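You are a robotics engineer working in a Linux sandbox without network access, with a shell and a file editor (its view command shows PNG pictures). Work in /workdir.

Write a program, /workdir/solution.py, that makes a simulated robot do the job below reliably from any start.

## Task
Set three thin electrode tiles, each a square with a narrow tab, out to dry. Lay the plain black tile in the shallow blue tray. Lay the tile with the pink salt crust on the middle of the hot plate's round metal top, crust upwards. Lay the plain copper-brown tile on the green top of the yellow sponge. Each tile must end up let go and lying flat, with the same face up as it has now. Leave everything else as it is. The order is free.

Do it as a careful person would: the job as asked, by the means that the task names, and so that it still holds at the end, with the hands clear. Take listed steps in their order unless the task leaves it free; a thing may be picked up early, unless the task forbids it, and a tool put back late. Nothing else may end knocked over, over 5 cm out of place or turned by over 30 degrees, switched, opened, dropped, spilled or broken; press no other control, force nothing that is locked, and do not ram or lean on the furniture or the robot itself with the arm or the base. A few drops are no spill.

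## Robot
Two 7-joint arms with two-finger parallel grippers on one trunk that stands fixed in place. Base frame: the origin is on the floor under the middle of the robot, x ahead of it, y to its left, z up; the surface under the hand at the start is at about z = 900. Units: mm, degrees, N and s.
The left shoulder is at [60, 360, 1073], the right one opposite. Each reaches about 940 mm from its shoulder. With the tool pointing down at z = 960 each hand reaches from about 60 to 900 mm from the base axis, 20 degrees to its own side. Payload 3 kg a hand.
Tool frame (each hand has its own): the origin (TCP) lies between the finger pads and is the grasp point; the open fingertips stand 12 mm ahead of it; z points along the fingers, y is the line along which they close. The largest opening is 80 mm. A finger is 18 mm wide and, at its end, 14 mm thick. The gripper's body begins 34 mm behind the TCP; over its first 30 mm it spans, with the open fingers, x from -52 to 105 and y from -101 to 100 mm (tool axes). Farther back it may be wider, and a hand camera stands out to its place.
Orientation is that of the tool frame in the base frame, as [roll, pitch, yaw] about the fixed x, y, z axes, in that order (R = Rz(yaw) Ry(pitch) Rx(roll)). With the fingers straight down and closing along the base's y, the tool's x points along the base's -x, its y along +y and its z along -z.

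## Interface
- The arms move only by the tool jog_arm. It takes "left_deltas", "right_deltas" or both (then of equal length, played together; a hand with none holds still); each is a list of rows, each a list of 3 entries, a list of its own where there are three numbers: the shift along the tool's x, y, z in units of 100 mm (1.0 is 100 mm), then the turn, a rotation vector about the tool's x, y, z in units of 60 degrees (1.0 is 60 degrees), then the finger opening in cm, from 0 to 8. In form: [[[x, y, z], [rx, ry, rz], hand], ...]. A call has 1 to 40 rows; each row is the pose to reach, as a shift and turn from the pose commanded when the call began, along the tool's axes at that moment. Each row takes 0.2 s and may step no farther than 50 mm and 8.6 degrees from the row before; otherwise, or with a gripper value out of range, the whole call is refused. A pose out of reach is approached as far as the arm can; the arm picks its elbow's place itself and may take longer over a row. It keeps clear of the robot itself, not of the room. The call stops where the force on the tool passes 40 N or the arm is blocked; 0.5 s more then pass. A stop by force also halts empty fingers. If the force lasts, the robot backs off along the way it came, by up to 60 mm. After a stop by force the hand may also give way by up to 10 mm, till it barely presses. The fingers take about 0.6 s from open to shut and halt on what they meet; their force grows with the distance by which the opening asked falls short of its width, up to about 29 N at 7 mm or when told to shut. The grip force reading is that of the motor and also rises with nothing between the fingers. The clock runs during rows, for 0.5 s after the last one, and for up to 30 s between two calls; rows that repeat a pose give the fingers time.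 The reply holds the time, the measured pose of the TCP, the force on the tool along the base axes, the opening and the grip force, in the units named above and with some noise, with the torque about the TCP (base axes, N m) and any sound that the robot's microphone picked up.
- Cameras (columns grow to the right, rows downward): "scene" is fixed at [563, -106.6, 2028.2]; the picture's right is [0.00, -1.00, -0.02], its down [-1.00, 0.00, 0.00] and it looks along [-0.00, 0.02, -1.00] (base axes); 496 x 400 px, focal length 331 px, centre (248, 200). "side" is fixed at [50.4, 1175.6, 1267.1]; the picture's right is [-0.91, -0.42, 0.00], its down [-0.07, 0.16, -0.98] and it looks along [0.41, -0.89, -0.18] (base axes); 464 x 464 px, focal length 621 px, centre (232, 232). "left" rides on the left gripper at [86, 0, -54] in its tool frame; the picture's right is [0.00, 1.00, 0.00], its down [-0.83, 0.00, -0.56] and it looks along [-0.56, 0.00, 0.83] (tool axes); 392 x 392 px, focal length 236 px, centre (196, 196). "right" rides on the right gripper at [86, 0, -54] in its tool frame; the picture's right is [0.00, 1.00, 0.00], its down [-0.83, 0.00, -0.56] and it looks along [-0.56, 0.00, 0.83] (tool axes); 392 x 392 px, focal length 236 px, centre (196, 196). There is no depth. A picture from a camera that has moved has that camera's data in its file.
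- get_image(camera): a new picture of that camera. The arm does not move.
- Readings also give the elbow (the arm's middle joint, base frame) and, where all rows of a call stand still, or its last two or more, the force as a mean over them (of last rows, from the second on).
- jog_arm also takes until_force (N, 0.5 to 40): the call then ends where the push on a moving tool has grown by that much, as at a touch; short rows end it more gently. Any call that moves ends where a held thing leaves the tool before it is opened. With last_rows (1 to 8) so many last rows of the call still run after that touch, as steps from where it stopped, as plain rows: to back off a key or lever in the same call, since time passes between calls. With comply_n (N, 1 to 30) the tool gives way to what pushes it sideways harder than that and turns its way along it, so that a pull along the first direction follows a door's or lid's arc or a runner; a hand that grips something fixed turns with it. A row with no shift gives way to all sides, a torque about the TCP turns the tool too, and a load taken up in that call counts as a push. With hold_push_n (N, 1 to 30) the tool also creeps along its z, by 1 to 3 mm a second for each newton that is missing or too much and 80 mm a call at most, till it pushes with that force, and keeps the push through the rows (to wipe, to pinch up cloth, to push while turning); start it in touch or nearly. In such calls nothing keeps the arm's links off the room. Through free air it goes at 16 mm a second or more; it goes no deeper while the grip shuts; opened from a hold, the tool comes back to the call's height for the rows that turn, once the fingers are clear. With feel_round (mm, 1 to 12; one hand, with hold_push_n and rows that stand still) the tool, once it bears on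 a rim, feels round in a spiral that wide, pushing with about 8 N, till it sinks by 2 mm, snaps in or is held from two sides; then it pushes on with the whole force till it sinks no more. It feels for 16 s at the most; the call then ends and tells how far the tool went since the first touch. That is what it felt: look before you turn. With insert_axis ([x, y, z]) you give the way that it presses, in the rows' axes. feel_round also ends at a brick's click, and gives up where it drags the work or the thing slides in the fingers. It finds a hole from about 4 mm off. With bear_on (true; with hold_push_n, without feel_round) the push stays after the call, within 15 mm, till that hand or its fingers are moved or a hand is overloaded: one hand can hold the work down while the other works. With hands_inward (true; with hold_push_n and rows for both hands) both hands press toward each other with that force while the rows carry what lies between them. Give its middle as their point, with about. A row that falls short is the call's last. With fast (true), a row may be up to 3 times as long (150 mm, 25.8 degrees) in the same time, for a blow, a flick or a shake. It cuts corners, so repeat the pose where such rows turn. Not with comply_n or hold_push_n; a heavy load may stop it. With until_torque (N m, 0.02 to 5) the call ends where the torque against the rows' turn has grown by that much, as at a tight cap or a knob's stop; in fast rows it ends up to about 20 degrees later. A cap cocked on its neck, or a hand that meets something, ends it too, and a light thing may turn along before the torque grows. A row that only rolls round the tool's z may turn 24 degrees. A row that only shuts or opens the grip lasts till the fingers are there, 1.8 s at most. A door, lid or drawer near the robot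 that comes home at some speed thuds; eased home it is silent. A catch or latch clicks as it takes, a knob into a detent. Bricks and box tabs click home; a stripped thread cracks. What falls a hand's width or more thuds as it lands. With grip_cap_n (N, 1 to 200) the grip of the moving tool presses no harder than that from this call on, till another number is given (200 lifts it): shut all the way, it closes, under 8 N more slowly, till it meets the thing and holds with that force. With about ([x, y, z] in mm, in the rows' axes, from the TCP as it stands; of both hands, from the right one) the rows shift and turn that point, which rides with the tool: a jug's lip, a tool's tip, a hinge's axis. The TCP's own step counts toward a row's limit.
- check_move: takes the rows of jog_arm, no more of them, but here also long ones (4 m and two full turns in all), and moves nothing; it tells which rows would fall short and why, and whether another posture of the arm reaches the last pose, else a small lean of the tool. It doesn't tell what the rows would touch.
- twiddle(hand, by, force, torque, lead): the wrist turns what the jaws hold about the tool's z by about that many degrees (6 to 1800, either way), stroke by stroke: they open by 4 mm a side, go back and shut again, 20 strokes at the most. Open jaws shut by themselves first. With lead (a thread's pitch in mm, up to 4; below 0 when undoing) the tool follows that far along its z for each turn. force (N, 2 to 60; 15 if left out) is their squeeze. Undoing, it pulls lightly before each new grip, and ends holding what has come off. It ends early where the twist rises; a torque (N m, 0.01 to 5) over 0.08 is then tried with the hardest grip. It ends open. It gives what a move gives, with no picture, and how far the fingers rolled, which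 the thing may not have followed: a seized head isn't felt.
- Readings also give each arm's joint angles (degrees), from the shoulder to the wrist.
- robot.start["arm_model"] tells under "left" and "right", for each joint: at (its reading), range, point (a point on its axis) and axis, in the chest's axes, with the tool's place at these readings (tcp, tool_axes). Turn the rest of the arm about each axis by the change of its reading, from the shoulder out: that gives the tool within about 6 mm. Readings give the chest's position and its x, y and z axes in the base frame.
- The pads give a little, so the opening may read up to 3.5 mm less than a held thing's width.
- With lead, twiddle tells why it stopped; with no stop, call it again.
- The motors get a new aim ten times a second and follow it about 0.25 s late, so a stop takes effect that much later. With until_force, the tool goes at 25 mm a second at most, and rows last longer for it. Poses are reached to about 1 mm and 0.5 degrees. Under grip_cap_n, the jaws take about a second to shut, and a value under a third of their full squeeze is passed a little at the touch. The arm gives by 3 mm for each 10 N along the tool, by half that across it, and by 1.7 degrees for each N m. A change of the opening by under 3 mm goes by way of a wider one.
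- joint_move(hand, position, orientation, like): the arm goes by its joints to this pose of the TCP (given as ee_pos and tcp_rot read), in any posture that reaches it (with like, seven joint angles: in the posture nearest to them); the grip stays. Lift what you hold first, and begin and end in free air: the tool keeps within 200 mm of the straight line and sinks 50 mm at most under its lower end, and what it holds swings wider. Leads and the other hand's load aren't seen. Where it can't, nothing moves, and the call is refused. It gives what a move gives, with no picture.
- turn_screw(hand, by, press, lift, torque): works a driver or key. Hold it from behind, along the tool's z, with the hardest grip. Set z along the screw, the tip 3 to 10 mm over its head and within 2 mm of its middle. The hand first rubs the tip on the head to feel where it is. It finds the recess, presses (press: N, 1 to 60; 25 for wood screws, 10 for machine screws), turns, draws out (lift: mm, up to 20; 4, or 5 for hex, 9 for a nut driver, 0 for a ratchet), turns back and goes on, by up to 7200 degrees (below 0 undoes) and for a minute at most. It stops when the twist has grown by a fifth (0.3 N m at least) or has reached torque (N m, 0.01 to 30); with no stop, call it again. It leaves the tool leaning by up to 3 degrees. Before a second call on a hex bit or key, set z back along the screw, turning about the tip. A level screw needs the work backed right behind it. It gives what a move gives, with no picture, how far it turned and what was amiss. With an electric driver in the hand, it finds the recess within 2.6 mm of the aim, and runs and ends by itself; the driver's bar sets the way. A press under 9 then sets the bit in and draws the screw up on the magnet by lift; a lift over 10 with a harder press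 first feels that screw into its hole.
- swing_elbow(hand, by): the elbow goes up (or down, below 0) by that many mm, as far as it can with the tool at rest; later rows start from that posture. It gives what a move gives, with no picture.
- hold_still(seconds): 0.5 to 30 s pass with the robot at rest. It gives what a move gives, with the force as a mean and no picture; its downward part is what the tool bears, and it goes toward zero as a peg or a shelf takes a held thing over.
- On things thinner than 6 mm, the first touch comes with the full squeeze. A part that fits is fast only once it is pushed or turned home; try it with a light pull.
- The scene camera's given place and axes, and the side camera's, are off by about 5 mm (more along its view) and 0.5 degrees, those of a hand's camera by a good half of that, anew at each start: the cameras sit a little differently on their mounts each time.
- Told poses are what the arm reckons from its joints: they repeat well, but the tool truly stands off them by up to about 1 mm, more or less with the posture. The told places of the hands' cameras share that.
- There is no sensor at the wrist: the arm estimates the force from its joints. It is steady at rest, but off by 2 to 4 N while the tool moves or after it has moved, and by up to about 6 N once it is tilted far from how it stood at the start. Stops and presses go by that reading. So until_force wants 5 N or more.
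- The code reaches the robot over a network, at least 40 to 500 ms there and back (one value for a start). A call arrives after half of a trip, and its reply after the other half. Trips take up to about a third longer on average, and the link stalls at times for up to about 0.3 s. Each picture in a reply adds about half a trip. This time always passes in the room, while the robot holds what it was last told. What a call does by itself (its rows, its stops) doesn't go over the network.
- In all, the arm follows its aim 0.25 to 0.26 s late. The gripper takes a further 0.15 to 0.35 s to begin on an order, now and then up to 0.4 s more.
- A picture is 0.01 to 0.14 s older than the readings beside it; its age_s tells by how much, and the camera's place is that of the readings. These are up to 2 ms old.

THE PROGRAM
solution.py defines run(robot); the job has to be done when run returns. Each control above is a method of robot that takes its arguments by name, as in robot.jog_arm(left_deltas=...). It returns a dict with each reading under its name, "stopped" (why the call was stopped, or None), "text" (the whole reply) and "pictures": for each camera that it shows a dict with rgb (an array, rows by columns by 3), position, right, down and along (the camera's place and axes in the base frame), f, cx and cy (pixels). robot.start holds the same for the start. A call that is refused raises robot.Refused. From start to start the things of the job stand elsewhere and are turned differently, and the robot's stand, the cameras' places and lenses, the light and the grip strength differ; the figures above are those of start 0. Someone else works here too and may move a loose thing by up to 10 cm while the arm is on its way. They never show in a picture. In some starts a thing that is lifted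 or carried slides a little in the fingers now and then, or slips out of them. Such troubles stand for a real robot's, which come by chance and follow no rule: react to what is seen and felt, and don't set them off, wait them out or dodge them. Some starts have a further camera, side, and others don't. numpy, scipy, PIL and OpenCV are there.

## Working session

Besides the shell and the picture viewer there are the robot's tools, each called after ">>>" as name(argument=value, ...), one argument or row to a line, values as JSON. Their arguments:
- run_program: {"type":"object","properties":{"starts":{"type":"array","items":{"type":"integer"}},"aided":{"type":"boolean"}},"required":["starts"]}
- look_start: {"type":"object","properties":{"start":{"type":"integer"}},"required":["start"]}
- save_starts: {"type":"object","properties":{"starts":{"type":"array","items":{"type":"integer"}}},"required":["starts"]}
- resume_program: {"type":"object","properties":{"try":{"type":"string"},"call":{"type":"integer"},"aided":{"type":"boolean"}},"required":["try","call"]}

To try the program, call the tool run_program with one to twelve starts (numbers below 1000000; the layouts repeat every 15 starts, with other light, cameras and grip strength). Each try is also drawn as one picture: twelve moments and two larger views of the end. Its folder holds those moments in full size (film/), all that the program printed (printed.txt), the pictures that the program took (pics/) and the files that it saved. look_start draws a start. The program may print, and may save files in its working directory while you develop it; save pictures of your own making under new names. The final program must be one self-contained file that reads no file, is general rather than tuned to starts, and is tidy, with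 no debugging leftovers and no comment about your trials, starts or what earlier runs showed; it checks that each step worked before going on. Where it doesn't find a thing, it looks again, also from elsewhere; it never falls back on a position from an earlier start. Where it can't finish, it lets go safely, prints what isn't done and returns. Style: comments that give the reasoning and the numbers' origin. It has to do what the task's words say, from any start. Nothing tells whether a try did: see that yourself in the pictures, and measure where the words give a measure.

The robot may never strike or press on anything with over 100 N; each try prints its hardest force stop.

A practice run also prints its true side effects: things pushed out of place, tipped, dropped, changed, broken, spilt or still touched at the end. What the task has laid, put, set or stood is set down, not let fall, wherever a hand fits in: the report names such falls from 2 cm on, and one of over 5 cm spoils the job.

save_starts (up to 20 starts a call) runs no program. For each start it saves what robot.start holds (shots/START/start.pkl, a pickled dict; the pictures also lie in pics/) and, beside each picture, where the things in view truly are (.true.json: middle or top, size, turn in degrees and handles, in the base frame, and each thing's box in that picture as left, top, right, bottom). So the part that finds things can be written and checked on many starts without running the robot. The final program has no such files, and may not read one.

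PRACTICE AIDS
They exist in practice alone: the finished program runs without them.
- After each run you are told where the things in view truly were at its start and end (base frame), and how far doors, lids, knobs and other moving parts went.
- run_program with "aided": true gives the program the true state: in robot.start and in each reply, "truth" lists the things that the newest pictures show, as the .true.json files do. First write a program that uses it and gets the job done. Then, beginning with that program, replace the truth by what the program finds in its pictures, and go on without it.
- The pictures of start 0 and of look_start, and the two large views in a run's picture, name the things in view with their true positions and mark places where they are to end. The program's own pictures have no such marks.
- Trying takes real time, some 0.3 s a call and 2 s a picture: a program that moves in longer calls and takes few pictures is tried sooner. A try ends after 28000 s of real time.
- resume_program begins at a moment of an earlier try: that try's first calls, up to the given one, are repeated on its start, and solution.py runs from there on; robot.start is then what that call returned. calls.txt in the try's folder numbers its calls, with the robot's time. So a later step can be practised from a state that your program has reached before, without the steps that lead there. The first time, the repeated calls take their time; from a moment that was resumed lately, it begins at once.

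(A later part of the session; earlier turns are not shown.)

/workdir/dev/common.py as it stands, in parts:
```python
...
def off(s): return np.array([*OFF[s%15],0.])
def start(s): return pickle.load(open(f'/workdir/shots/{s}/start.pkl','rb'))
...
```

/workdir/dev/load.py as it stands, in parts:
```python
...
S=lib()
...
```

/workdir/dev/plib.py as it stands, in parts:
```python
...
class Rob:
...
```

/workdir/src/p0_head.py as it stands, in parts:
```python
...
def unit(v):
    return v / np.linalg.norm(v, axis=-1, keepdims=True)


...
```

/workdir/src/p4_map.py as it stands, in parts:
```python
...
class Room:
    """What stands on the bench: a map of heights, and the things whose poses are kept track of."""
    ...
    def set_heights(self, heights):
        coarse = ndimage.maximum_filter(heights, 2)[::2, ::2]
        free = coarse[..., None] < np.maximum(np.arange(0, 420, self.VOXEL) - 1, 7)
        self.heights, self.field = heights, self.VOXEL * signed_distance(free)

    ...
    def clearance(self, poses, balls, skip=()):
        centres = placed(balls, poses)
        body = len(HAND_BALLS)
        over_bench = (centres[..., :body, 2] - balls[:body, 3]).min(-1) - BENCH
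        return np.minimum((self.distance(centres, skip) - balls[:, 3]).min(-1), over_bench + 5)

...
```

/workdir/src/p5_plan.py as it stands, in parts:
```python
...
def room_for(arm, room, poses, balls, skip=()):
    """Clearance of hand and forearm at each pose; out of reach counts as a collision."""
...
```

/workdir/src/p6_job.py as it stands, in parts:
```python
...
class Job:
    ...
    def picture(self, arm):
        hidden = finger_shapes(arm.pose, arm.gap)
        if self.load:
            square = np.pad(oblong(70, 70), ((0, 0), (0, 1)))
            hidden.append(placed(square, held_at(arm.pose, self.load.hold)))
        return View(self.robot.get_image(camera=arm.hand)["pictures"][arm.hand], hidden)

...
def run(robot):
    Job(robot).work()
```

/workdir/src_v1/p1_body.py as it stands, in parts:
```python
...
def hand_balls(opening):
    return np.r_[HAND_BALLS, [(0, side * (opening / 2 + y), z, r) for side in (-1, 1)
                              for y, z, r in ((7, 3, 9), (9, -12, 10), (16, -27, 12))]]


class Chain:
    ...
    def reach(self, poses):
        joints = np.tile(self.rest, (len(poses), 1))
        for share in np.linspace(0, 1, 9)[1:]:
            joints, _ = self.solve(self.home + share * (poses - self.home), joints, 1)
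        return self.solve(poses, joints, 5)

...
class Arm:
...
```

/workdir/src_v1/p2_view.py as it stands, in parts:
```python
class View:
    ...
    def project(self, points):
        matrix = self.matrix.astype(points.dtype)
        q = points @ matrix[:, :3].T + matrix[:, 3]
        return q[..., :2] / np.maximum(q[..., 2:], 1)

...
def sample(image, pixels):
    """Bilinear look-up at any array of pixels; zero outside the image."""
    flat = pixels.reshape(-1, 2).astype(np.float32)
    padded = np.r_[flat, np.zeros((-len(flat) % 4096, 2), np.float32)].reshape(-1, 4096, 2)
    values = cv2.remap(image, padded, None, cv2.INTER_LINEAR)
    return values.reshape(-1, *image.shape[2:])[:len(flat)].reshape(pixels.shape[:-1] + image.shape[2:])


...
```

```bash
cd /workdir/runs; cat > /workdir/dev/lg.sh <<'E'
#!/bin/bash
# lg.sh run from to
awk -v a=${2:-0} -v b=${3:-99999} '$1>=a && $1<=b' /workdir/runs/$1/log.txt | grep -v "go .* = True\|best grip\|JOINT\|plan_slide\|  = True\|inhand" | sed 's/  */ /g; s/ 0 0 / /; s/ 180 -\?0 / /' | cut -c1-${W:-140}
E
chmod +x /workdir/dev/lg.sh; /workdir/dev/lg.sh 018_start14 0 520 | head -70
```

```text
 0 survey 
 97 find copper 40 #40 0.72 0.87 [369 -46 901 353] err -0.4 -0.4 0.7 z900.0
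 97 find salt 40 #40 0.65 0.74 [546 184 901 172] err 0.5 -0.8 0.0 z900.0
 97 find black 40 #40 0.55 0.78 [896 191 903 212] err 0.3 -1.2 0.4 z901.0
 97 find sponge 40 #40 0.74 0.96 [314 -313 932 125] err -0.9 0.3 34.5 z916.0
 97 find hot 40 #40 0.67 0.75 [581 500 980 -0] 
 97 find blue 40 #40 0.83 0.91 [394 214 921 53] err 1.4 -1.0 -0.4 z911.0
 97 room 204 958 ['[802 67 982 0]25', '[635 -331 969 0 0 0]32']
 145 STOP stopped in row 6 (left hand): the arm was blocked (hand on something outside); the command
 145 go l [802 170 1155 204 8 235] = False q4 67
 146 STOP stopped in row 2 (left hand): the arm was blocked; the commanded pose is now the measured 
 146 go l [330 520 1150 180] = False q4 69
 187 room 204 960 ['[809 67 986 0]28', '[635 -331 969 0 0 0]32']
 187 fetch copper
 187 bring_to_edge copper r
 187 slide copper slide(r 25 to [228 -32 901 184] hold [0 -0 12 57])
 236 find copper 1 #51 0.55 0.92 [369 -45 901 353] err -0.7 0.4 0.7 z900.0
 240 lower r [369 -45 913 410] 5 = -0.20 touch
 242 find copper 1 #52 0.23 0.87 [324 -39 901 310] err -0.7 0.6 -0.9 z900.0
 245 find copper 1 #53 0.31 0.75 [307 -40 901 269] err 1.3 -0.0 -1.2 z900.0
 247 find copper 1 #54 0.28 0.97 [288 -38 901 229] err -0.1 -1.1 -0.5 z900.0
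 250 find copper 1 #55 0.27 0.78 [228 -33 901 186] err -0.8 -2.5 -1.0 z900.0
 252 find copper 1 #56 0.49 0.81 [227 -32 901 187] err -1.7 -1.3 0.4 z900.0
 252 pick r copper grip10/6 [56 -0 5 0]
 256 find copper 1 #57 0.69 0.62 [225 -31 901 188] err -3.2 -0.3 0.9 z900.0
 262 lower r [170 -39 906 188] 0 = -0.60 None
 268 lay r
 268 go r [312 -310 958 304] = False q4 166
 268 go r [312 -310 958 304] = False q4 166
 268 go r [350 -365 958 124] = False q4 166
 268 go r [350 -365 958 124] = False q4 166
 268 go r [341 -351 958 304] = False q4 166
 268 go r [341 -351 958 304] = False q4 166
 268 set_aside r
 275 lower r [232 -63 913 146] = 0.38 None
 275 release r [278 -94 901 146]
 278 locate copper
 292 find copper 3 #60 0.74 0.82/0.99 [280 -96 901 146] err -0.7 -1.0 -0.0 z900.0
 292 locate sponge
 305 find sponge 3 #63 0.79 0.75 [313 -313 932 124] err -1.9 -0.2 34.1 z916.0
 305 fetch copper
 305 bring_to_edge copper r
 305 slide copper slide(r 27 to [228 -40 901 176] hold [-0 -0 12 -21])
 317 find copper 1 #64 0.55 0.79 [279 -96 901 146] err -1.3 -0.4 -0.5 z900.0
 321 lower r [279 -96 913 124] 5 = -0.20 touch
 323 find copper 1 #65 0.27 0.83 [252 -66 901 161] err -2.2 -1.1 -1.2 z900.0
 325 find copper 1 #66 0.26 0.73 [226 -41 901 175] err -3.4 -1.0 -1.1 z900.0
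 327 find copper 1 #67 0.50 0.81 [228 -41 901 176] err -1.3 -0.7 -0.4 z900.0
 327 pick r copper grip10/6 [56 -0 5 0]
 331 find copper 1 #68 0.71 0.72 [225 -40 901 177] err -4.4 0.4 0.7 z900.0
 337 lower r [169 -37 906 177] 0 = 0.30 None
 343 lay r
 343 go r [315 -316 958 124] = False q4 164
 343 go r [315 -316 958 124] = False q4 164
 343 go r [349 -366 958 124] = False q4 164
 343 go r [349 -366 958 124] = False q4 164
 343 go r [339 -352 958 304] = False q4 164
 343 go r [339 -352 958 304] = False q4 164
 343 set_aside r
 349 lower r [236 -65 913 140] = 0.20 None
 349 release r [278 -101 901 140]
 352 locate copper
 365 find copper 3 #71 0.79 0.95/0.96 [280 -103 901 140] err -1.9 -0.3 0.0 z900.0
 365 locate sponge
 379 find sponge 3 #74 0.78 0.84 [314 -313 932 125] err -0.9 -0.1 34.5 z916.0
 379 fetch copper
 379 bring_to_edge copper r
 379 slide copper slide(r 24 to [228 -41 901 176] hold [-0 -0 12 -31])
 390 find copper 1 #75 0.57 0.90 [281 -103 901 140] err -1.7 -0.5 -0.5 z900.0
 396 lower r [281 -103 913 108] 5 = -0.10 touch
```

```bash
cd /workdir/dev; cat >> plib.py <<'E'
def run_room(run):
    s=int(run.split('start')[1]); e,w,H,P=pickle.load(open(f'/workdir/runs/{run}/room.pkl','rb'))
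    R=S.Room.__new__(S.Room); R.edge,R.wall=e,w; R.poses={t:P[t.name] for t in S.THINGS if t.name in P}; R.bumps=np.full((1,6),9999.); R.set_heights(np.float64(H))
    return R,{h:S.Arm(Rob(start(s%15)),h) for h in S.HANDS}
np.set_printoptions(suppress=True,linewidth=220,precision=0)
E
python - <<'E'
from plib import *
R,A=run_room('018_start14'); a=A['right']; print(a.chain.limits.T)
P=np.array([[170,-39,928,180,0,188],[312,-310,958,180,0,304],[350,-365,958,180,0,124],[341,-351,958,180,0,304],[240,-175,950,180,0,240],[300,-175,950,180,0,240]],float)
q,m=a.chain.reach(P); print(q,m); print(S.room_for(a,R,P,S.hand_balls(9)),R.clearance(P,S.hand_balls(9)))
E
grep -n "CHECK" /workdir/runs/018_start14/log.txt | head -3; /workdir/dev/lg.sh 018_start14 1400 2500 | grep -v "find .* err\|lower\|locate" | head -60
```

```text
[[-161.  -65. -161.   34. -161.  -30. -206.]
 [ 161.   96.  161.  171.  161.  176.  116.]]
[[  46.  -24.   29.  165.   19.   38.   50.]
 [  21.  -50.  -14.  171.  -13.   53. -104.]
 [   3.  -39.   -4.  171.   -4.   46.   58.]
 [  16.  -42.  -18.  171.  -16.   49. -111.]
 [  40.  -48.    9.  171.    9.   50.  -20.]
 [  33.  -34.    6.  171.    5.   43.  -26.]] [ 0. 74. 15. 27. 83.  0.]
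[  26. -146.  -27.  -52. -162.    4.] [66. 14. 19. 14. 61. 68.]
1402 release r [279 -97 901 144]
1443 fetch copper
1443 bring_to_edge copper r
1443 slide copper slide(r 26 to [228 -40 901 177] hold [-0 -0 12 -35])
1467 pick r copper grip10/6 [56 -0 5 0]
1484 STOP stopped in row 3 (right hand): the held thing left the tool; the commanded pose is now the
1502 fetch salt
1502 bring_to_edge salt l
1502 move_tray_off salt arr
1532 slide blue slide(l 26 to [404 366 921 56] hold [0 -0 -5 35])
1545 slide salt slide(l 18 to [228 41 901 178] hold [-0 -0 12 -70])
1565 slide salt slide(l 15 to [228 38 901 176] hold [-0 -0 12 -42])
1584 slide salt slide(l 26 to [228 48 901 184] hold [-0 0 12 -161])
1608 slide salt slide(l 27 to [228 48 901 184] hold [0 -0 12 33])
1636 pick l salt grip10/6 [56 -0 5 0]
1651 lay l
1661 find hot 1 #247 0.42 0.81 [582 499 980 -0] 
1664 release l [592 499 981 180]
1686 slide blue slide(l 13 to [394 214 921 53] hold [-0 0 -5 -104])
1706 fetch black
1706 free_up black
1706 way_out black = way(16433 to [866 206 903 212] [3 4 9]) 
1706 move_vessel_off black way(16433 to [866 206 903 212] [3 4 9])
1706 way_out black = way(1541 to [746 56 903 212] [2 5 12 21 25 25 25 25 25 25 25]) 
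1706 shift_vessel beaker slide(l 20 to [618 -53 986 0] hold [4 -4 -8 180 -17 -46])
1764 fetch black
1764 free_up black
1764 way_out black = way(999 to [746 56 903 212] [5 9 15 19 25 25 25 25 25 25 25 25]) 
1764 plan_drag way(999 to [746 56 903 212] [5 9 15 19 25 25 25 25 25 25 25 25]) = slide(l 6 to [821 116 903 0 0 212] hold [54 26 21 172 -14 
1764 slide black slide(l 6 to [821 116 903 212] hold [54 26 21 172 -14 -248])
1810 fetch black
1810 free_up black
1810 way_out black = way(361 to [747 56 903 212] [25 25 25 25 25 25]) 
1810 plan_drag way(361 to [747 56 903 212] [25 25 25 25 25 25]) = slide(l 17 to [747 56 903 0 0 212] hold [-58 -2 35 207 -2 -259]) 
1810 slide black slide(l 17 to [747 56 903 212] hold [-58 -2 35 207 -2 -259])
1843 find black 1 #257 0.17 NONE
1886 fetch black
1886 pick l black grip62/0 [-0 -14 9 180 1 270]
1920 = False 
1920 fetch black
1920 pick l black grip62/0 [-0 -15 9 180 1 270]
1949 = False 
1949 fetch black
1949 pick l black grip62/0 [-0 -16 9 180 1 270]
1980 = False 
1980 fetch black
1980 pick l black grip62/0 [-0 -15 9 180 1 270]
2014 = False 
2014 fetch black
2014 pick l black grip62/0 [-0 -15 9 180 1 270]
2040 = False 
2040 fetch black
2040 pick l black grip62/0 [-0 -16 9 270]
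2058 set_aside l
2062 STOP stopped in row 8 (left hand): the held thing left the tool; the commanded pose is now the 
2084 fetch black
2084 pick l black grip62/0 [-0 -11 9 180 2 270]
2121 = False 
2121 fetch black
2121 pick l black grip62/0 [-0 -11 9 180 2 270]
```

```bash
cd /workdir/runs/018_start14; sed -n 1,400p calls.txt | awk '{print}' | sed -n '105,125p' | cut -c1-200; ls pics | sed -n '44,56p' | tr '\n' ' '; awk '$1>=97 && $1<=187' log.txt | grep "go " | cut -c1-80
```

```text
105 162.4 s check_move
106 168.4 s jog_arm
107 168.4 s get_image
108 168.6 s check_move
109 171.1 s jog_arm
110 171.2 s get_image
111 171.5 s check_move
112 176.3 s jog_arm
113 180.8 s jog_arm
114 180.9 s get_image
115 181.0 s check_move
116 183.8 s jog_arm
117 183.8 s get_image
118 184.0 s check_move
119 187.2 s jog_arm
120 187.2 s get_image
121 217.3 s check_move
122 222.4 s jog_arm
123 226.6 s jog_arm
124 228.1 s jog_arm
125 228.3 s check_move
043_left.png 045_left.json 045_left.png 047_left.json 047_left.png 051_right.json 051_right.png 053_right.json 053_right.png 055_right.json 055_right.png 058_right.json 058_right.png  134   go r [330 -520 1150 180 0 180] = True q4 146
 140   go l [706 214 1164 160 24 147] = True q4 110
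 143   go l [802 227 1192 155 -1 108] = True q4 75
 145   go l [802 170 1155 204 8 235] = False q4 67
 146   go l [330 520 1150 180 0 180] = False q4 69
 156   go l [802 170 1155 204 8 235] = True q4 80
 160   go l [857 180 1107 169 13 162] = True q4 42
 162   go l [848 133 1076 156 21 173] = True q4 49
 168   go l [832 213 1203 202 -23 272] = True q4 69
 171   go l [780 84 1188 198 16 243] = True q4 65
 181   go l [824 170 1118 156 -37 58] = True q4 85
 184   go l [868 165 1073 174 -35 33] = True q4 67
 187   go l [854 110 1077 205 -44 6] = True q4 60
```

```bash
cd /workdir/dev; python - <<'E'
import cv2,numpy as np,glob
ims=[cv2.imread(f) for f in ['/workdir/runs/016_start14/pics/000_side.png','/workdir/shots/1/pics/000_side.png','/workdir/shots/6/pics/000_side.png','/workdir/shots/0/pics/000_side.png'] if glob.glob(f)]
print(len(ims)); cv2.imwrite('/tmp/a.png',np.hstack([cv2.resize(i,(600,600),interpolation=cv2.INTER_CUBIC) for i in ims[:3]]))
E
ls /workdir/shots/*/pics/000_side.png | tr '\n' ' '
```

```text
4
/workdir/shots/0/pics/000_side.png /workdir/shots/1/pics/000_side.png /workdir/shots/10/pics/000_side.png /workdir/shots/11/pics/000_side.png /workdir/shots/12/pics/000_side.png /workdir/shots/13/pics/000_side.png /workdir/shots/14/pics/000_side.png /workdir/shots/15/pics/000_side.png /workdir/shots/16/pics/000_side.png /workdir/shots/17/pics/000_side.png /workdir/shots/18/pics/000_side.png /workdir/shots/19/pics/000_side.png /workdir/shots/2/pics/000_side.png /workdir/shots/3/pics/000_side.png /workdir/shots/4/pics/000_side.png /workdir/shots/5/pics/000_side.png /workdir/shots/6/pics/000_side.png /workdir/shots/7/pics/000_side.png /workdir/shots/8/pics/000_side.png /workdir/shots/9/pics/000_side.png 
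```

View /tmp/a.png

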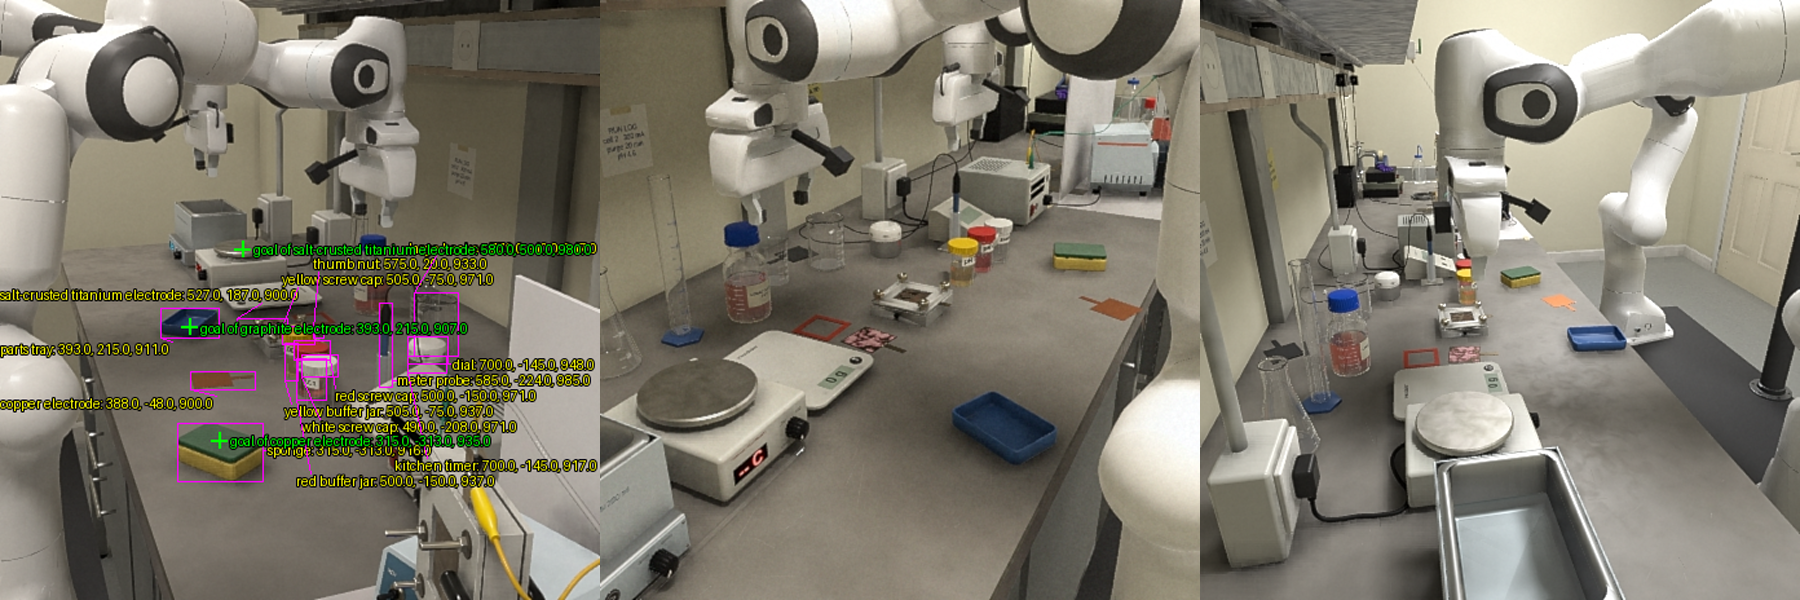

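```bash
cd /workdir/dev; python - <<'E'
from load import *
from common import start
X,Z=np.meshgrid(np.arange(700,1200,2.),np.arange(1700,1200,-2.)); tot=np.zeros(X.shape); cnt=np.zeros(X.shape); Y=np.arange(-700,700,20.)
for s in range(20):
  for cam in ('side','scene'):
    p=start(s)['pictures'][cam]; v=S.View(p); g=cv2.GaussianBlur(np.sqrt(v.rgb.mean(-1)+5).astype('f4'),(0,0),1.)
    P=np.stack(np.broadcast_arrays(X[...,None],Y,Z[...,None]),-1)+off(s); 
    a=v.project(P); b=v.project(P+[0,10,0]); d=S.unit(b-a+1e-9); n=np.stack([-d[...,1],d[...,0]],-1)
    gx=S.sample(cv2.Sobel(g,-1,1,0),a); gy=S.sample(cv2.Sobel(g,-1,0,1),a); ok=S.sample(v.clear,a)>0
    e=(gx*n[...,0]+gy*n[...,1])/(np.hypot(gx,gy)+.7)*ok
    m=np.abs(e.sum(-1))/(ok.sum(-1)+8); w=(ok.sum(-1)>10)*(1 if cam=='side' else .5); tot+=m*w; cnt+=w
im=cv2.applyColorMap(np.uint8(np.clip(tot/(cnt+2)*600,0,255)),cv2.COLORMAP_TURBO); im=cv2.resize(im,None,fx=3,fy=3)
for k in range(0,500,50):
    cv2.putText(im,str(700+k),(int(k*1.5),745),0,.4,(255,255,255)); cv2.putText(im,str(1700-k),(0,int(k*1.5)+4),0,.4,(255,255,255)); im[::8,int(k*1.5)]=255; im[int(k*1.5),::8]=255
cv2.imwrite('/tmp/a.png',im)
E
```

```text
(no output)
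```

View /tmp/a.png

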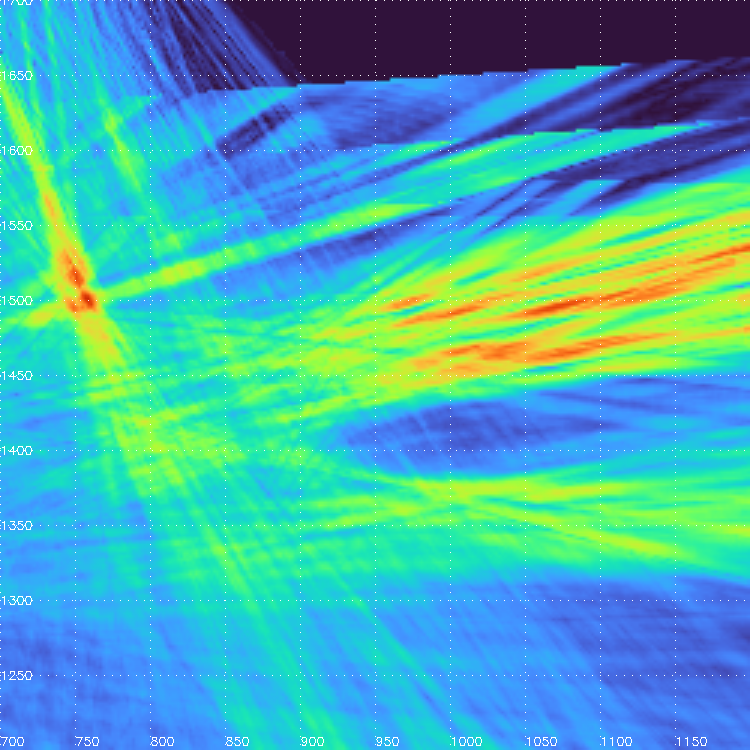

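```bash
cd /workdir; dev/lg.sh 018_start14 1706 1925 | grep -v "fetch\|free_up\|way_out\|plan_drag"; echo; dev/lg.sh 018_start14 2040 2084;  echo; dev/lg.sh 018_start14 1467 1502; grep inhand runs/018_start*/log.txt | cut -c6-120 | sed 's/  */ /g'
```

```text
1706 find blue 1 #254 0.58 0.94 [392 216 921 53] err 1.1 -1.0 -0.0 z911.0
1706 move_vessel_off black way(16433 to [866 206 903 212] [3 4 9])
1706 shift_vessel beaker slide(l 20 to [618 -53 986 0] hold [4 -4 -8 180 -17 -46])
1748 lower l [813 63 978 180 -17 -46] = 0.29 None
1764 slide black slide(l 6 to [821 116 903 212] hold [54 26 21 172 -14 -248])
1799 find black 1 #255 0.58 1.00 [896 192 903 212] err 0.8 -0.2 0.4 z901.0
1804 lower l [865 141 924 172 -14 -35] 5 = -0.41 touch
1810 find black 1 #256 0.54 1.00 [822 116 903 212] err 1.0 -0.0 0.0 z901.0
1810 slide black slide(l 17 to [747 56 903 212] hold [-58 -2 35 207 -2 -259])
1843 find black 1 #257 0.17 NONE
1843 locate black
1855 find black 3 #260 0.52 0.78/0.83 [821 115 903 212] err 0.5 -1.1 0.1 z901.0
1870 lower l [869 147 938 207 -2 -47] 5 = 0.05 touch
1874 find black 1 #261 0.27 0.57 [822 154 903 173] err 74.7 96.4 -39.4 z901.0
1874 locate black
1886 find black 3 #264 0.81 1.00/1.00 [748 57 903 212] err 0.3 -0.8 0.0 z901.0
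1886 pick l black grip62/0 [-0 -14 9 180 1 270]
1892 find black 1 #265 0.75 1.00 [748 56 903 212] err 0.8 -1.5 0.2 z901.0
1898 lower l [741 68 912 180 1 482] 4 = 3.00 touch
1900 locate black
1920 find black 3 #268 0.82 1.00/0.99 [748 56 903 212] err 1.4 -1.3 -0.1 z901.0
1920 = False 
1920 pick l black grip62/0 [-0 -15 9 180 1 270]

2040 find black 3 #284 0.82 0.94/0.99 [747 56 903 212] err 0.7 -1.0 -0.1 z901.0
2040 = False 
2040 fetch black
2040 pick l black grip62/0 [-0 -16 9 270]
2046 find black 1 #285 0.74 1.00 [748 56 903 212] err 1.5 -1.3 -0.0 z901.0
2051 lower l [740 69 912 482] 4 = 0.28 touch
2058 set_aside l
2062 STOP stopped in row 8 (left hand): the held thing left the tool; the commanded pose is now the 
2066 locate black
2084 find black 3 #288 0.77 0.99/1.00 [693 51 903 209] err 0.9 -0.9 0.3 z901.0
2084 fetch black
2084 pick l black grip62/0 [-0 -11 9 180 2 270]

1467 find copper 1 #221 0.47 0.86 [229 -42 901 170] err -1.6 -1.3 -0.7 z900.0
1467 pick r copper grip10/6 [56 -0 5 0]
1471 find copper 1 #222 0.68 0.61 [228 -42 901 170] err -2.1 -1.4 -1.0 z900.0
1477 lower r [173 -33 906 170] 0 = -0.20 None
1484 STOP stopped in row 3 (right hand): the held thing left the tool; the commanded pose is now the
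1488 locate copper
1502 find copper 3 #225 0.71 0.99/1.00 [227 -43 901 170] err -1.7 -0.4 0.0 z900.0
1502 fetch salt
1502 bring_to_edge salt l
1502 move_tray_off salt arr
018_start1/log.txt: 354 inhand err 0.8 -0.0 -0.7 z968.0 exp z953.5 tilt 22 gap 9.1
018_start1/log.txt: 512 inhand err 0.3 0.2 0.1 z999.0 exp z998.5 tilt 0 gap 9.1
018_start1/log.txt:1105 inhand err 1.0 0.1 0.1 z936.0 exp z935.9 tilt 0 gap 9.1
018_start1/log.txt:1177 inhand err 1.1 -0.5 0.4 z935.0 exp z935.2 tilt 0 gap 9.1
018_start1/log.txt:1255 inhand err 0.9 0.0 0.6 z936.0 exp z936.7 tilt 0 gap 9.1
018_start1/log.txt:1326 inhand err 1.6 -0.4 -0.1 z936.0 exp z936.4 tilt 0 gap 9.1
018_start1/log.txt:1397 inhand err -0.1 0.5 0.1 z937.0 exp z936.3 tilt 0 gap 9.1
018_start1/log.txt:1462 inhand err 1.3 0.2 0.5 z935.0 exp z935.1 tilt 0 gap 9.1
018_start1/log.txt:1532 inhand err 0.9 0.2 0.6 z936.0 exp z936.5 tilt 0 gap 9.1
018_start1/log.txt:1606 inhand err 0.4 0.2 -0.3 z937.0 exp z936.5 tilt 0 gap 9.1
018_start14/log.txt:1661 inhand err 0.4 0.0 -0.2 z1002.0 exp z1001.6 tilt 0 gap 9.0
018_start18/log.txt: 240 inhand err 1.2 1.5 -0.1 z950.0 exp z949.9 tilt 0 gap 8.6
018_start18/log.txt: 521 inhand err -1.9 0.3 0.2 z998.0 exp z998.1 tilt 0 gap 8.6
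018_start18/log.txt: 676 inhand err 0.9 0.0 -0.4 z937.0 exp z936.6 tilt 0 gap 8.6
018_start6/log.txt: 342 inhand err -1.1 -0.0 0.4 z951.0 exp z950.9 tilt 0 gap 9.0
018_start6/log.txt: 358 inhand err 1.0 0.6 0.7 z953.0 exp z953.3 tilt 0 gap 9.0
018_start6/log.txt: 471 inhand err -0.7 -0.4 0.4 z951.0 exp z951.3 tilt 0 gap 9.0
018_start6/log.txt: 487 inhand err 0.8 0.3 -0.2 z952.0 exp z952.3 tilt 0 gap 9.0
018_start6/log.txt: 624 inhand err -1.3 0.1 -0.4 z953.0 exp z953.1 tilt 0 gap 9.0
018_start6/log.txt: 854 inhand err -0.2 0.3 -0.1 z1000.0 exp z1000.2 tilt 0 gap 9.0
018_start6/log.txt:1066 inhand err 0.1 0.8 0.6 z936.0 exp z935.8 tilt 0 gap 9.0
```

```bash
cd /workdir; awk '$1>=325 && $1<=385' runs/018_start1/log.txt | sed 's/  */ /g' | cut -c1-130 | grep -v "best\|plan_slide"; echo; dev/lg.sh 018_start1 540 1200 | grep -v "fetch\|free_up\|way_out\|locate\|= False$" | cut -c1-150
```

```text
 330 JOINT left [ -6. -48. -19. 147. -14. 80. -16.] [-6.6, -48.2, -18.1, 146.7, -13.6, 80.2, -16.8]
 336 go r [175 -40 936 180 0 183] = True q4 164
 336 find copper 1 #59 0.71 0.89 [226 -36 901 0 0 184] err -2.0 -0.1 0.6 z900.0
 342 lower r [171 -40 906 180 0 184] 0 = 0.50 None
 348 = True 
 348 lay r
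 348 go r [341 -362 958 180 -0 378] = False q4 164
 348 go r [341 -362 958 180 -0 378] = False q4 164
 354 go r [406 -342 958 180 -0 198] = True q4 163
 354 inhand err 0.8 -0.0 -0.7 z968.0 exp z953.5 tilt 22 gap 9.1
 354 find sponge 1 #60 0.48 1.00 [343 -362 932 0 0 18] err -2.0 -0.7 18.3 z916.0
 359 lower r [299 -376 945 180 -0 198] = 0.20 None
 359 release r [352 -359 933 0 0 198]
 363 locate copper
 366 go r [368 -336 1036 189 -9 198] = True q4 153
 371 go r [381 -401 1029 161 23 260] = True q4 145
 376 go r [396 -329 1031 157 19 340] = True q4 140
 376 find copper 3 #63 0.75 1.00/1.00 [351 -359 933 0 0 198] err -0.4 0.2 0.4 z933.0
 376 fetch salt
 376 bring_to_edge salt l
 376 slide salt slide(l 21 to [228 33 901 0 0 176] hold [-0 -0 12 180 0 -76])

 583 find black 1 #85 0.34 0.52 [958 -202 903 266] err 102.2 -42.1 -167.9 z901.0
 597 find black 3 #88 0.70 0.89/0.91 [856 -161 903 74] err -0.2 -1.2 -0.0 z901.0
 608 lower r [876 -227 937 204 13 190] 5 = -1.75 None
 611 find black 1 #89 0.32 0.45 NONE
 622 find black 3 #92 0.66 0.86/0.91 [853 -191 903 74] err -1.2 0.1 0.6 z901.0
 622 move_vessel_off black way(5163 to [763 -311 903 74] [14 16 22 22 20 17 18 17 23])
 622 shift_vessel beaker slide(l 20 to [633 -190 982 0] hold [3 -4 -8 180 -19 -50])
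 655 STOP stopped in row 10 (right hand): the arm was blocked; the commanded pose is now the measure
 655 go r [330 -520 1150 180] = False q4 90
 675 lower l [813 -36 974 180 -19 -50] = -0.77 None
 692 plan_drag way(1248 to [703 -41 903 74] [14 13 13 11 13 15 22 23 20 25 25 25 25 25 25 25 25 25]) = slide(r 13 to [853 -161 903 0 0 74] h
 692 slide black slide(r 13 to [853 -161 903 74] hold [-62 -40 37 207 14 114])
 738 STOP stopped in row 26 (right hand): the force on the tool passed its limit at 40 N (the readin
 738 go r [875 -261 970 207 14 188] = False q4 83
 751 find black 1 #93 0.28 0.42 NONE
 763 find black 3 #96 0.61 0.76/0.93 [854 -191 903 73] err -0.6 0.0 0.5 z901.0
 775 lower r [875 -261 940 207 14 188] 5 = -2.03 None
 778 find black 1 #97 0.29 0.60 [896 -216 903 160] err 42.3 -55.7 87.1 z901.0
 791 find black 3 #100 0.62 0.76/0.89 [853 -161 903 73] err -0.6 -0.2 0.5 z901.0
 791 plan_drag way(1567 to [703 -41 903 73] [10 9 9 13 16 22 25 25 25 25 25 25 25 25 25]) = slide(r 3 to [868 -146 903 0 0 73] hold [-48 -29
 791 slide black slide(r 3 to [868 -146 903 73] hold [-48 -29 28 196 12 120])
 828 find black 1 #101 0.44 0.79 [851 -161 903 73] err -2.1 0.0 0.4 z901.0
 832 lower r [865 -214 931 196 12 194] 5 = -1.44 None
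 835 find black 1 #102 0.37 0.97 [867 -147 903 73] err -1.8 -0.1 0.4 z901.0
 835 plan_drag way(1081 to [702 -42 903 73] [10 11 9 20 23 25 25 25 25 25 25 25 25 25 25]) = slide(r 8 to [852 -87 903 0 0 73] hold [70 24 2
 835 slide black slide(r 8 to [852 -87 903 73] hold [70 24 21 188 -17 293])
 835 go r [863 -73 954 188 -17 367] = False q4 41
 882 find black 1 #103 0.31 0.62 [923 -93 903 255] err 54.5 53.3 -177.9 z901.0
 896 find black 3 #106 0.66 0.80/0.92 [868 -147 903 73] err -0.2 0.0 0.4 z901.0
 906 lower r [865 -73 924 188 -17 367] 5 = -1.96 None
 910 find black 1 #107 0.26 0.67 [903 -38 903 255] err 51.7 49.4 -177.7 z901.0
 924 find black 3 #110 0.55 0.70/0.86 [851 -88 903 74] err -0.6 -0.1 0.7 z901.0
 924 plan_drag way(446 to [716 -13 903 74] [19 23 25 25 25 25 25 25 25 25]) = slide(r 20 to [821 -73 903 0 0 74] hold [45 -22 40 213 -21 206
 924 slide black slide(r 20 to [821 -73 903 74] hold [45 -22 40 213 -21 206])
 958 find black 1 #111 0.45 1.00 [851 -88 903 73] err -0.7 -0.6 -0.2 z901.0
 964 lower r [885 -52 943 213 -21 278] 5 = -1.80 None
 967 find black 1 #112 0.43 0.98 [821 -72 903 74] err -0.8 -1.0 -0.4 z901.0
 967 plan_drag way(392 to [701 -42 903 74] [25 25 25 25 25 25 25 25 25]) = slide(r 21 to [791 -42 903 0 0 74] hold [54 -25 30 200 2 212]) 
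 967 slide black slide(r 21 to [791 -42 903 74] hold [54 -25 30 200 2 212])
 999 find black 1 #113 0.52 0.98 [822 -72 903 74] err 0.1 -1.4 -0.1 z901.0
1004 lower r [861 -27 933 200 2 286] 5 = -1.40 None
1008 find black 1 #114 0.50 0.96 [793 -43 903 74] err -0.0 -1.9 -0.4 z901.0
1008 pick r black grip10/0 [53 -0 12 180 -32 0]
1008 go r [808 8 945 180 -32 74] = False q4 55
1014 STOP stopped in row 14 (right hand): the force on the tool passed its limit at 40 N (the readin
1014 go r [330 -520 1150 180] = False q4 93
1028 find black 1 #115 0.53 0.92 [793 -41 903 74] err 0.0 -0.3 -0.4 z901.0
1034 lower r [808 10 915 180 -32 74] 4 = -0.54 None
1040 set_aside r
1052 lower r [410 144 916 180 -32 86] = 0.35 None
1052 release r [406 91 903 87]
1080 find black 3 #118 0.77 1.00/0.99 [408 90 903 87] err 1.0 -0.6 -0.2 z901.0
1080 pick l black grip10/0 [52 -0 9 0]
1087 find black 1 #119 0.68 0.99 [408 90 903 87] err 0.7 -0.5 -0.3 z901.0
1096 lower l [411 142 912 87] 4 = 0.50 touch
1102 lay l
1102 go l [297 212 947 156] = False q4 153
1102 go l [297 212 947 156] = False q4 153
1105 find blue 1 #120 0.45 1.00 [281 219 921 156] err 1.5 -1.2 -0.6 z911.0
1109 lower l [251 232 917 156] = 28.58 None
1110 go l [312 205 947 -24] = False q4 172
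1110 go l [312 205 947 -24] = False q4 172
1110 set_aside l
1110 go l [295 109 928 114] = False q4 172
1110 go l [295 109 928 114] = False q4 172
1113 go l [297 110 928 112] = False q4 170
1113 go l [297 110 928 112] = False q4 170
1123 lower l [293 107 913 120] = -0.02 None
1123 release l [319 62 903 120]
1146 find black 3 #123 0.77 0.91/0.93 [320 62 903 120] err 1.0 -1.4 -0.2 z901.0
1158 find blue 3 #126 0.86 0.92 [281 219 921 157] err 1.0 -0.8 -0.5 z911.0
1158 pick l black grip10/0 [52 -0 9 0]
1163 find black 1 #127 0.71 1.00 [320 62 903 120] err 0.7 -1.1 -0.1 z901.0
1168 lower l [294 107 912 120] 4 = 0.50 touch
1174 lay l
1174 go l [296 213 947 156] = False q4 162
1174 go l [296 213 947 156] = False q4 162
1177 find blue 1 #128 0.47 1.00 [281 219 921 157] err 1.3 -1.4 -0.4 z911.0
1181 lower l [251 232 917 156] = 28.70 None
1182 go l [312 205 947 -24] = False q4 172
1182 go l [312 205 947 -24] = False q4 172
1182 set_aside l
1182 go l [298 110 928 112] = False q4 172
1182 go l [298 110 928 112] = False q4 172
1194 lower l [296 109 913 115] = 0.20 None
1194 release l [318 62 903 115]
```

```bash
cd /workdir; wc -l src/*.py; cat build.sh; cat src/p0_head.py src/p1_body.py
```

```text
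   52 src/p0_head.py
  137 src/p1_body.py
  101 src/p2_view.py
  163 src/p3_find.py
  207 src/p4_map.py
  263 src/p5_plan.py
  480 src/p6_job.py
   17 src/t_beaker.py
   11 src/t_black.py
   82 src/t_debug.py
   30 src/t_phys.py
   13 src/t_reach.py
   20 src/t_survey.py
 1576 total
#!/bin/bash
cd /workdir/src; cat p*.py t_debug.py $1 > ../solution.py; python -m py_compile ../solution.py
"""Lay three thin electrode tiles out to dry."""
from contextlib import suppress
from copy import copy
from dataclasses import dataclass
from itertools import combinations, product

import cv2
import numpy as np
from scipy import ndimage
from scipy.optimize import least_squares
from scipy.sparse.csgraph import dijkstra
from scipy.spatial import cKDTree
from scipy.spatial.transform import Rotation

BENCH = 900.0
HANDS = ("left", "right")


def unit(v):
    return v / np.linalg.norm(v, axis=-1, keepdims=True)


def wrap(angle, period=360):
    return (angle + period / 2) % period - period / 2


def axes_of(pose):
    """Rotation matrices of poses [x, y, z, roll, pitch, yaw]."""
    angles = np.asarray(pose, float)[..., 3:]
    matrices = Rotation.from_euler("xyz", angles.reshape(-1, 3), degrees=True).as_matrix()
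    return matrices.reshape(angles.shape + (3,))


def placed(points, pose):
    """Points given in the frame of each pose, in the base frame."""
    pose = np.asarray(pose, float)
    return points[..., :3] @ np.swapaxes(axes_of(pose), -1, -2) + pose[..., None, :3]


def raised(pose, height):
    return pose + np.array([0, 0, height, 0, 0, 0])


def in_steps(path, shift, turn):
    """The poses along a path, at most so many mm and degrees apart; the first is left out."""
    poses = []
    for a, b in zip(path, path[1:]):
        roll, pitch, yaw = np.abs(b - a)[3:]
        # Roll and yaw add up where the tool is pitched.
        steps = max(1, np.linalg.norm((b - a)[:3]) / shift, np.hypot(roll + yaw, pitch) / turn)
        poses.extend(np.linspace(a, b, int(np.ceil(steps)) + 1)[1:])
    return np.array(poses)


def ball_row(a, b, radius, count):
    return [(*p, radius) for p in np.linspace(a, b, count)]


HAND_BALLS = np.array(
    [ball for z, r in ((-52, 19), (-75, 22), (-97, 24))
     for ball in ball_row((0, r - 104, z), (0, 104 - r, z), r, 11)]
    + ball_row((92, -4, -65), (92, 4, -65), 19, 2) + ball_row((35, 0, -92), (70, 0, -75), 9, 3)
    + [(-40, y, z, 13) for y in (-7, 7) for z in (-54, -74)]
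    + ball_row((0, 0, -127), (0, 0, -157), 44, 2) + ball_row((0, -64, -132), (0, 64, -132), 28, 2))


def hand_balls(opening):
    return np.r_[HAND_BALLS, [(0, side * (opening / 2 + y), z, r) for side in (-1, 1)
                              for y, z, r in ((7, 3, 9), (9, -12, 10), (16, -27, 12))]]


class Chain:
    def __init__(self, start, hand):
        model = start["arm_model"][hand]
        chest, origin = np.array(start["chest axes"], float).T, np.array(start["chest position"])
        self.rest = np.array(model["at"])
        self.limits = np.array(model["range"], float) + [3, -3]
        self.limits[3, 0], self.limits[1, 0] = 34, -65
        self.points = np.array(model["point"]) @ chest.T + origin
        self.axes = unit(np.array(model["axis"]) @ chest.T)
        self.tcp = chest @ model["tcp"] + origin
        self.tool = Rotation.from_matrix(chest @ np.array(model["tool_axes"]).T).as_matrix()
        self.home = np.r_[self.tcp, 180 + wrap(Rotation.from_matrix(self.tool).as_euler("xyz", degrees=True) - [180, 0, 180]) - [0, 180, 0]]
        wrist, flange, down = self.points[5], self.points[6], self.tool[:, 2]
        ahead = self.axes[4] * np.sign(self.axes[4] @ (wrist - self.points[3]))
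        side = self.axes[5] * -np.sign(self.axes[5, 1] * self.points[0, 1])
        forearm = (ball_row(wrist + 40 * side, wrist + 80 * side, 48, 2)
                   + ball_row(wrist - 200 * ahead + 15 * side, wrist - 330 * ahead, 57, 3)
                   + ball_row(wrist - 45 * ahead + 92 * side, wrist - 160 * ahead + 65 * side, 40, 4))
        knuckle = (ball_row(wrist, flange - 107 * down, 48, 3)
                   + ball_row(flange - 149 * down, flange - 87 * down, 46, 2))
        self.balls = {4: np.array(forearm), 5: np.array(knuckle)}

    def frames(self, joints):
        turn, shift, frames = np.eye(3), np.zeros(3), []
        for angle, axis, point in zip(np.radians(joints - self.rest).T, self.axes, self.points):
            step = Rotation.from_rotvec(angle[:, None] * axis).as_matrix()
            shift = shift + (turn @ (point - step @ point)[..., None])[..., 0]
            turn = turn @ step
            frames.append((turn, shift))
        return frames

    def solve(self, poses, joints, rounds=3):
        wanted = axes_of(poses)
        for _ in range(rounds):
            frames = self.frames(joints)
            turn, shift = frames[-1]
            tcp = turn @ self.tcp + shift
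            twist = Rotation.from_matrix(wanted @ np.swapaxes(turn @ self.tool, 1, 2)).as_rotvec()
            error = np.c_[(poses[:, :3] - tcp) / 300, twist]
            jacobian = np.stack([np.c_[np.cross(r @ a, tcp - r @ p - t) / 300, r @ a]
                                 for (r, t), a, p in zip(frames, self.axes, self.points)], 1)
            square = np.swapaxes(jacobian, 1, 2) @ jacobian + 0.002 * np.eye(6)
            step = (jacobian @ np.linalg.solve(square, error[..., None]))[..., 0]
            step /= np.maximum(1, np.abs(step).max(1, keepdims=True) / 0.4)
            joints = np.clip(joints + np.degrees(step), *self.limits.T)
        return joints, 300 * np.linalg.norm(error, axis=1)

    def reach(self, poses):
        joints = np.tile(self.rest, (len(poses), 1))
        for share in np.linspace(0, 1, 9)[1:]:
            joints, _ = self.solve(self.home + share * (poses - self.home), joints, 1)
        return self.solve(poses, joints, 5)

    def link_balls(self, joints):
        frames = self.frames(joints)
        centres = [balls[:, :3] @ np.swapaxes(frames[i][0], 1, 2) + frames[i][1][:, None]
                   for i, balls in self.balls.items()]
        return np.concatenate(centres, 1), np.concatenate([b[:, 3] for b in self.balls.values()])


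class Arm:
    def __init__(self, robot, hand):
        self.robot, self.hand, self.chain = robot, hand, Chain(robot.start, hand)
        self.side = 1 if hand == "left" else -1
        self.mount = np.zeros(6)
        self.opening = 80.0
        self.pose = np.array([0, 0, 0, 180, 0, 180.0])
        self.read(robot.start)

    def read(self, reply):
        angles = self.pose[3:] + wrap(np.array(reply[self.hand + "_tcp_rot"]) - self.pose[3:])
        self.pose = np.r_[reply[self.hand + "_ee_pos"], angles]
        self.joints = np.array(reply[self.hand + "_joint angles"], float)
        self.gap = reply[self.hand + "_finger_gap"]
        self.stop = reply.get("stopped")

    def unwound(self, poses):
        middle = 180 - 70 * self.side
        return np.concatenate([poses[..., :5], middle + wrap(poses[..., 5:] - middle)], -1)

    def rows(self, poses):
        axes = axes_of(self.pose)
        shifts = (poses[:, :3] - self.pose[:3]) @ axes / 100
        turns = Rotation.from_matrix(axes.T @ axes_of(poses)).as_rotvec(degrees=True)
        for i in range(1, len(turns)):
            if np.linalg.norm(turns[i] - turns[i - 1]) > 180:
                turns[i] -= 360 * unit(turns[i])
        return {self.hand + "_deltas": [[s.tolist(), (t / 60).tolist(), self.opening / 10]
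                                        for s, t in zip(shifts, turns)]}

    def reaches(self, path):
        rows = self.rows(path[::-int(np.ceil(len(path) / 40))][::-1])
        return "fall short" not in self.robot.check_move(**rows)["text"]

    def straighten(self):
        usual = self.chain.reach(self.pose[None])[0][0]
        if np.abs(usual - self.joints).max() > 15:
            with suppress(self.robot.Refused):
                self.read(self.robot.joint_move(hand=self.hand, position=self.pose[:3].tolist(),
                                                orientation=wrap(self.pose[3:]).tolist(), like=usual.tolist()))

    def move(self, *path, step=45, opening=None, wait=0, **options):
        self.opening = self.opening if opening is None else float(opening)
        path = [self.pose, *path] + [path[-1]] * wait
        poses = in_steps(path, step, 8)
        for part in np.array_split(poses, int(np.ceil(len(poses) / 36))):
            part = np.r_[in_steps([self.pose, part[0]], 49, 8.4), part[1:]]
            before = self.pose
            reply = self.robot.jog_arm(**self.rows(part), **options)
            at = np.array(reply[self.hand + "_ee_pos"]), axes_of(np.r_[0, 0, 0, reply[self.hand + "_tcp_rot"]])
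            tried = np.r_[[before], part]
            apart = (np.linalg.norm(tried[:, :3] - at[0], axis=1)
                     + 100 * np.linalg.norm(axes_of(tried) - at[1], axis=(1, 2)))
            self.pose = tried[apart.argmin()]
            self.read(reply)
            if self.stop or np.linalg.norm(self.pose[:3] - part[-1, :3]) > 12:
                return False
        return True
```

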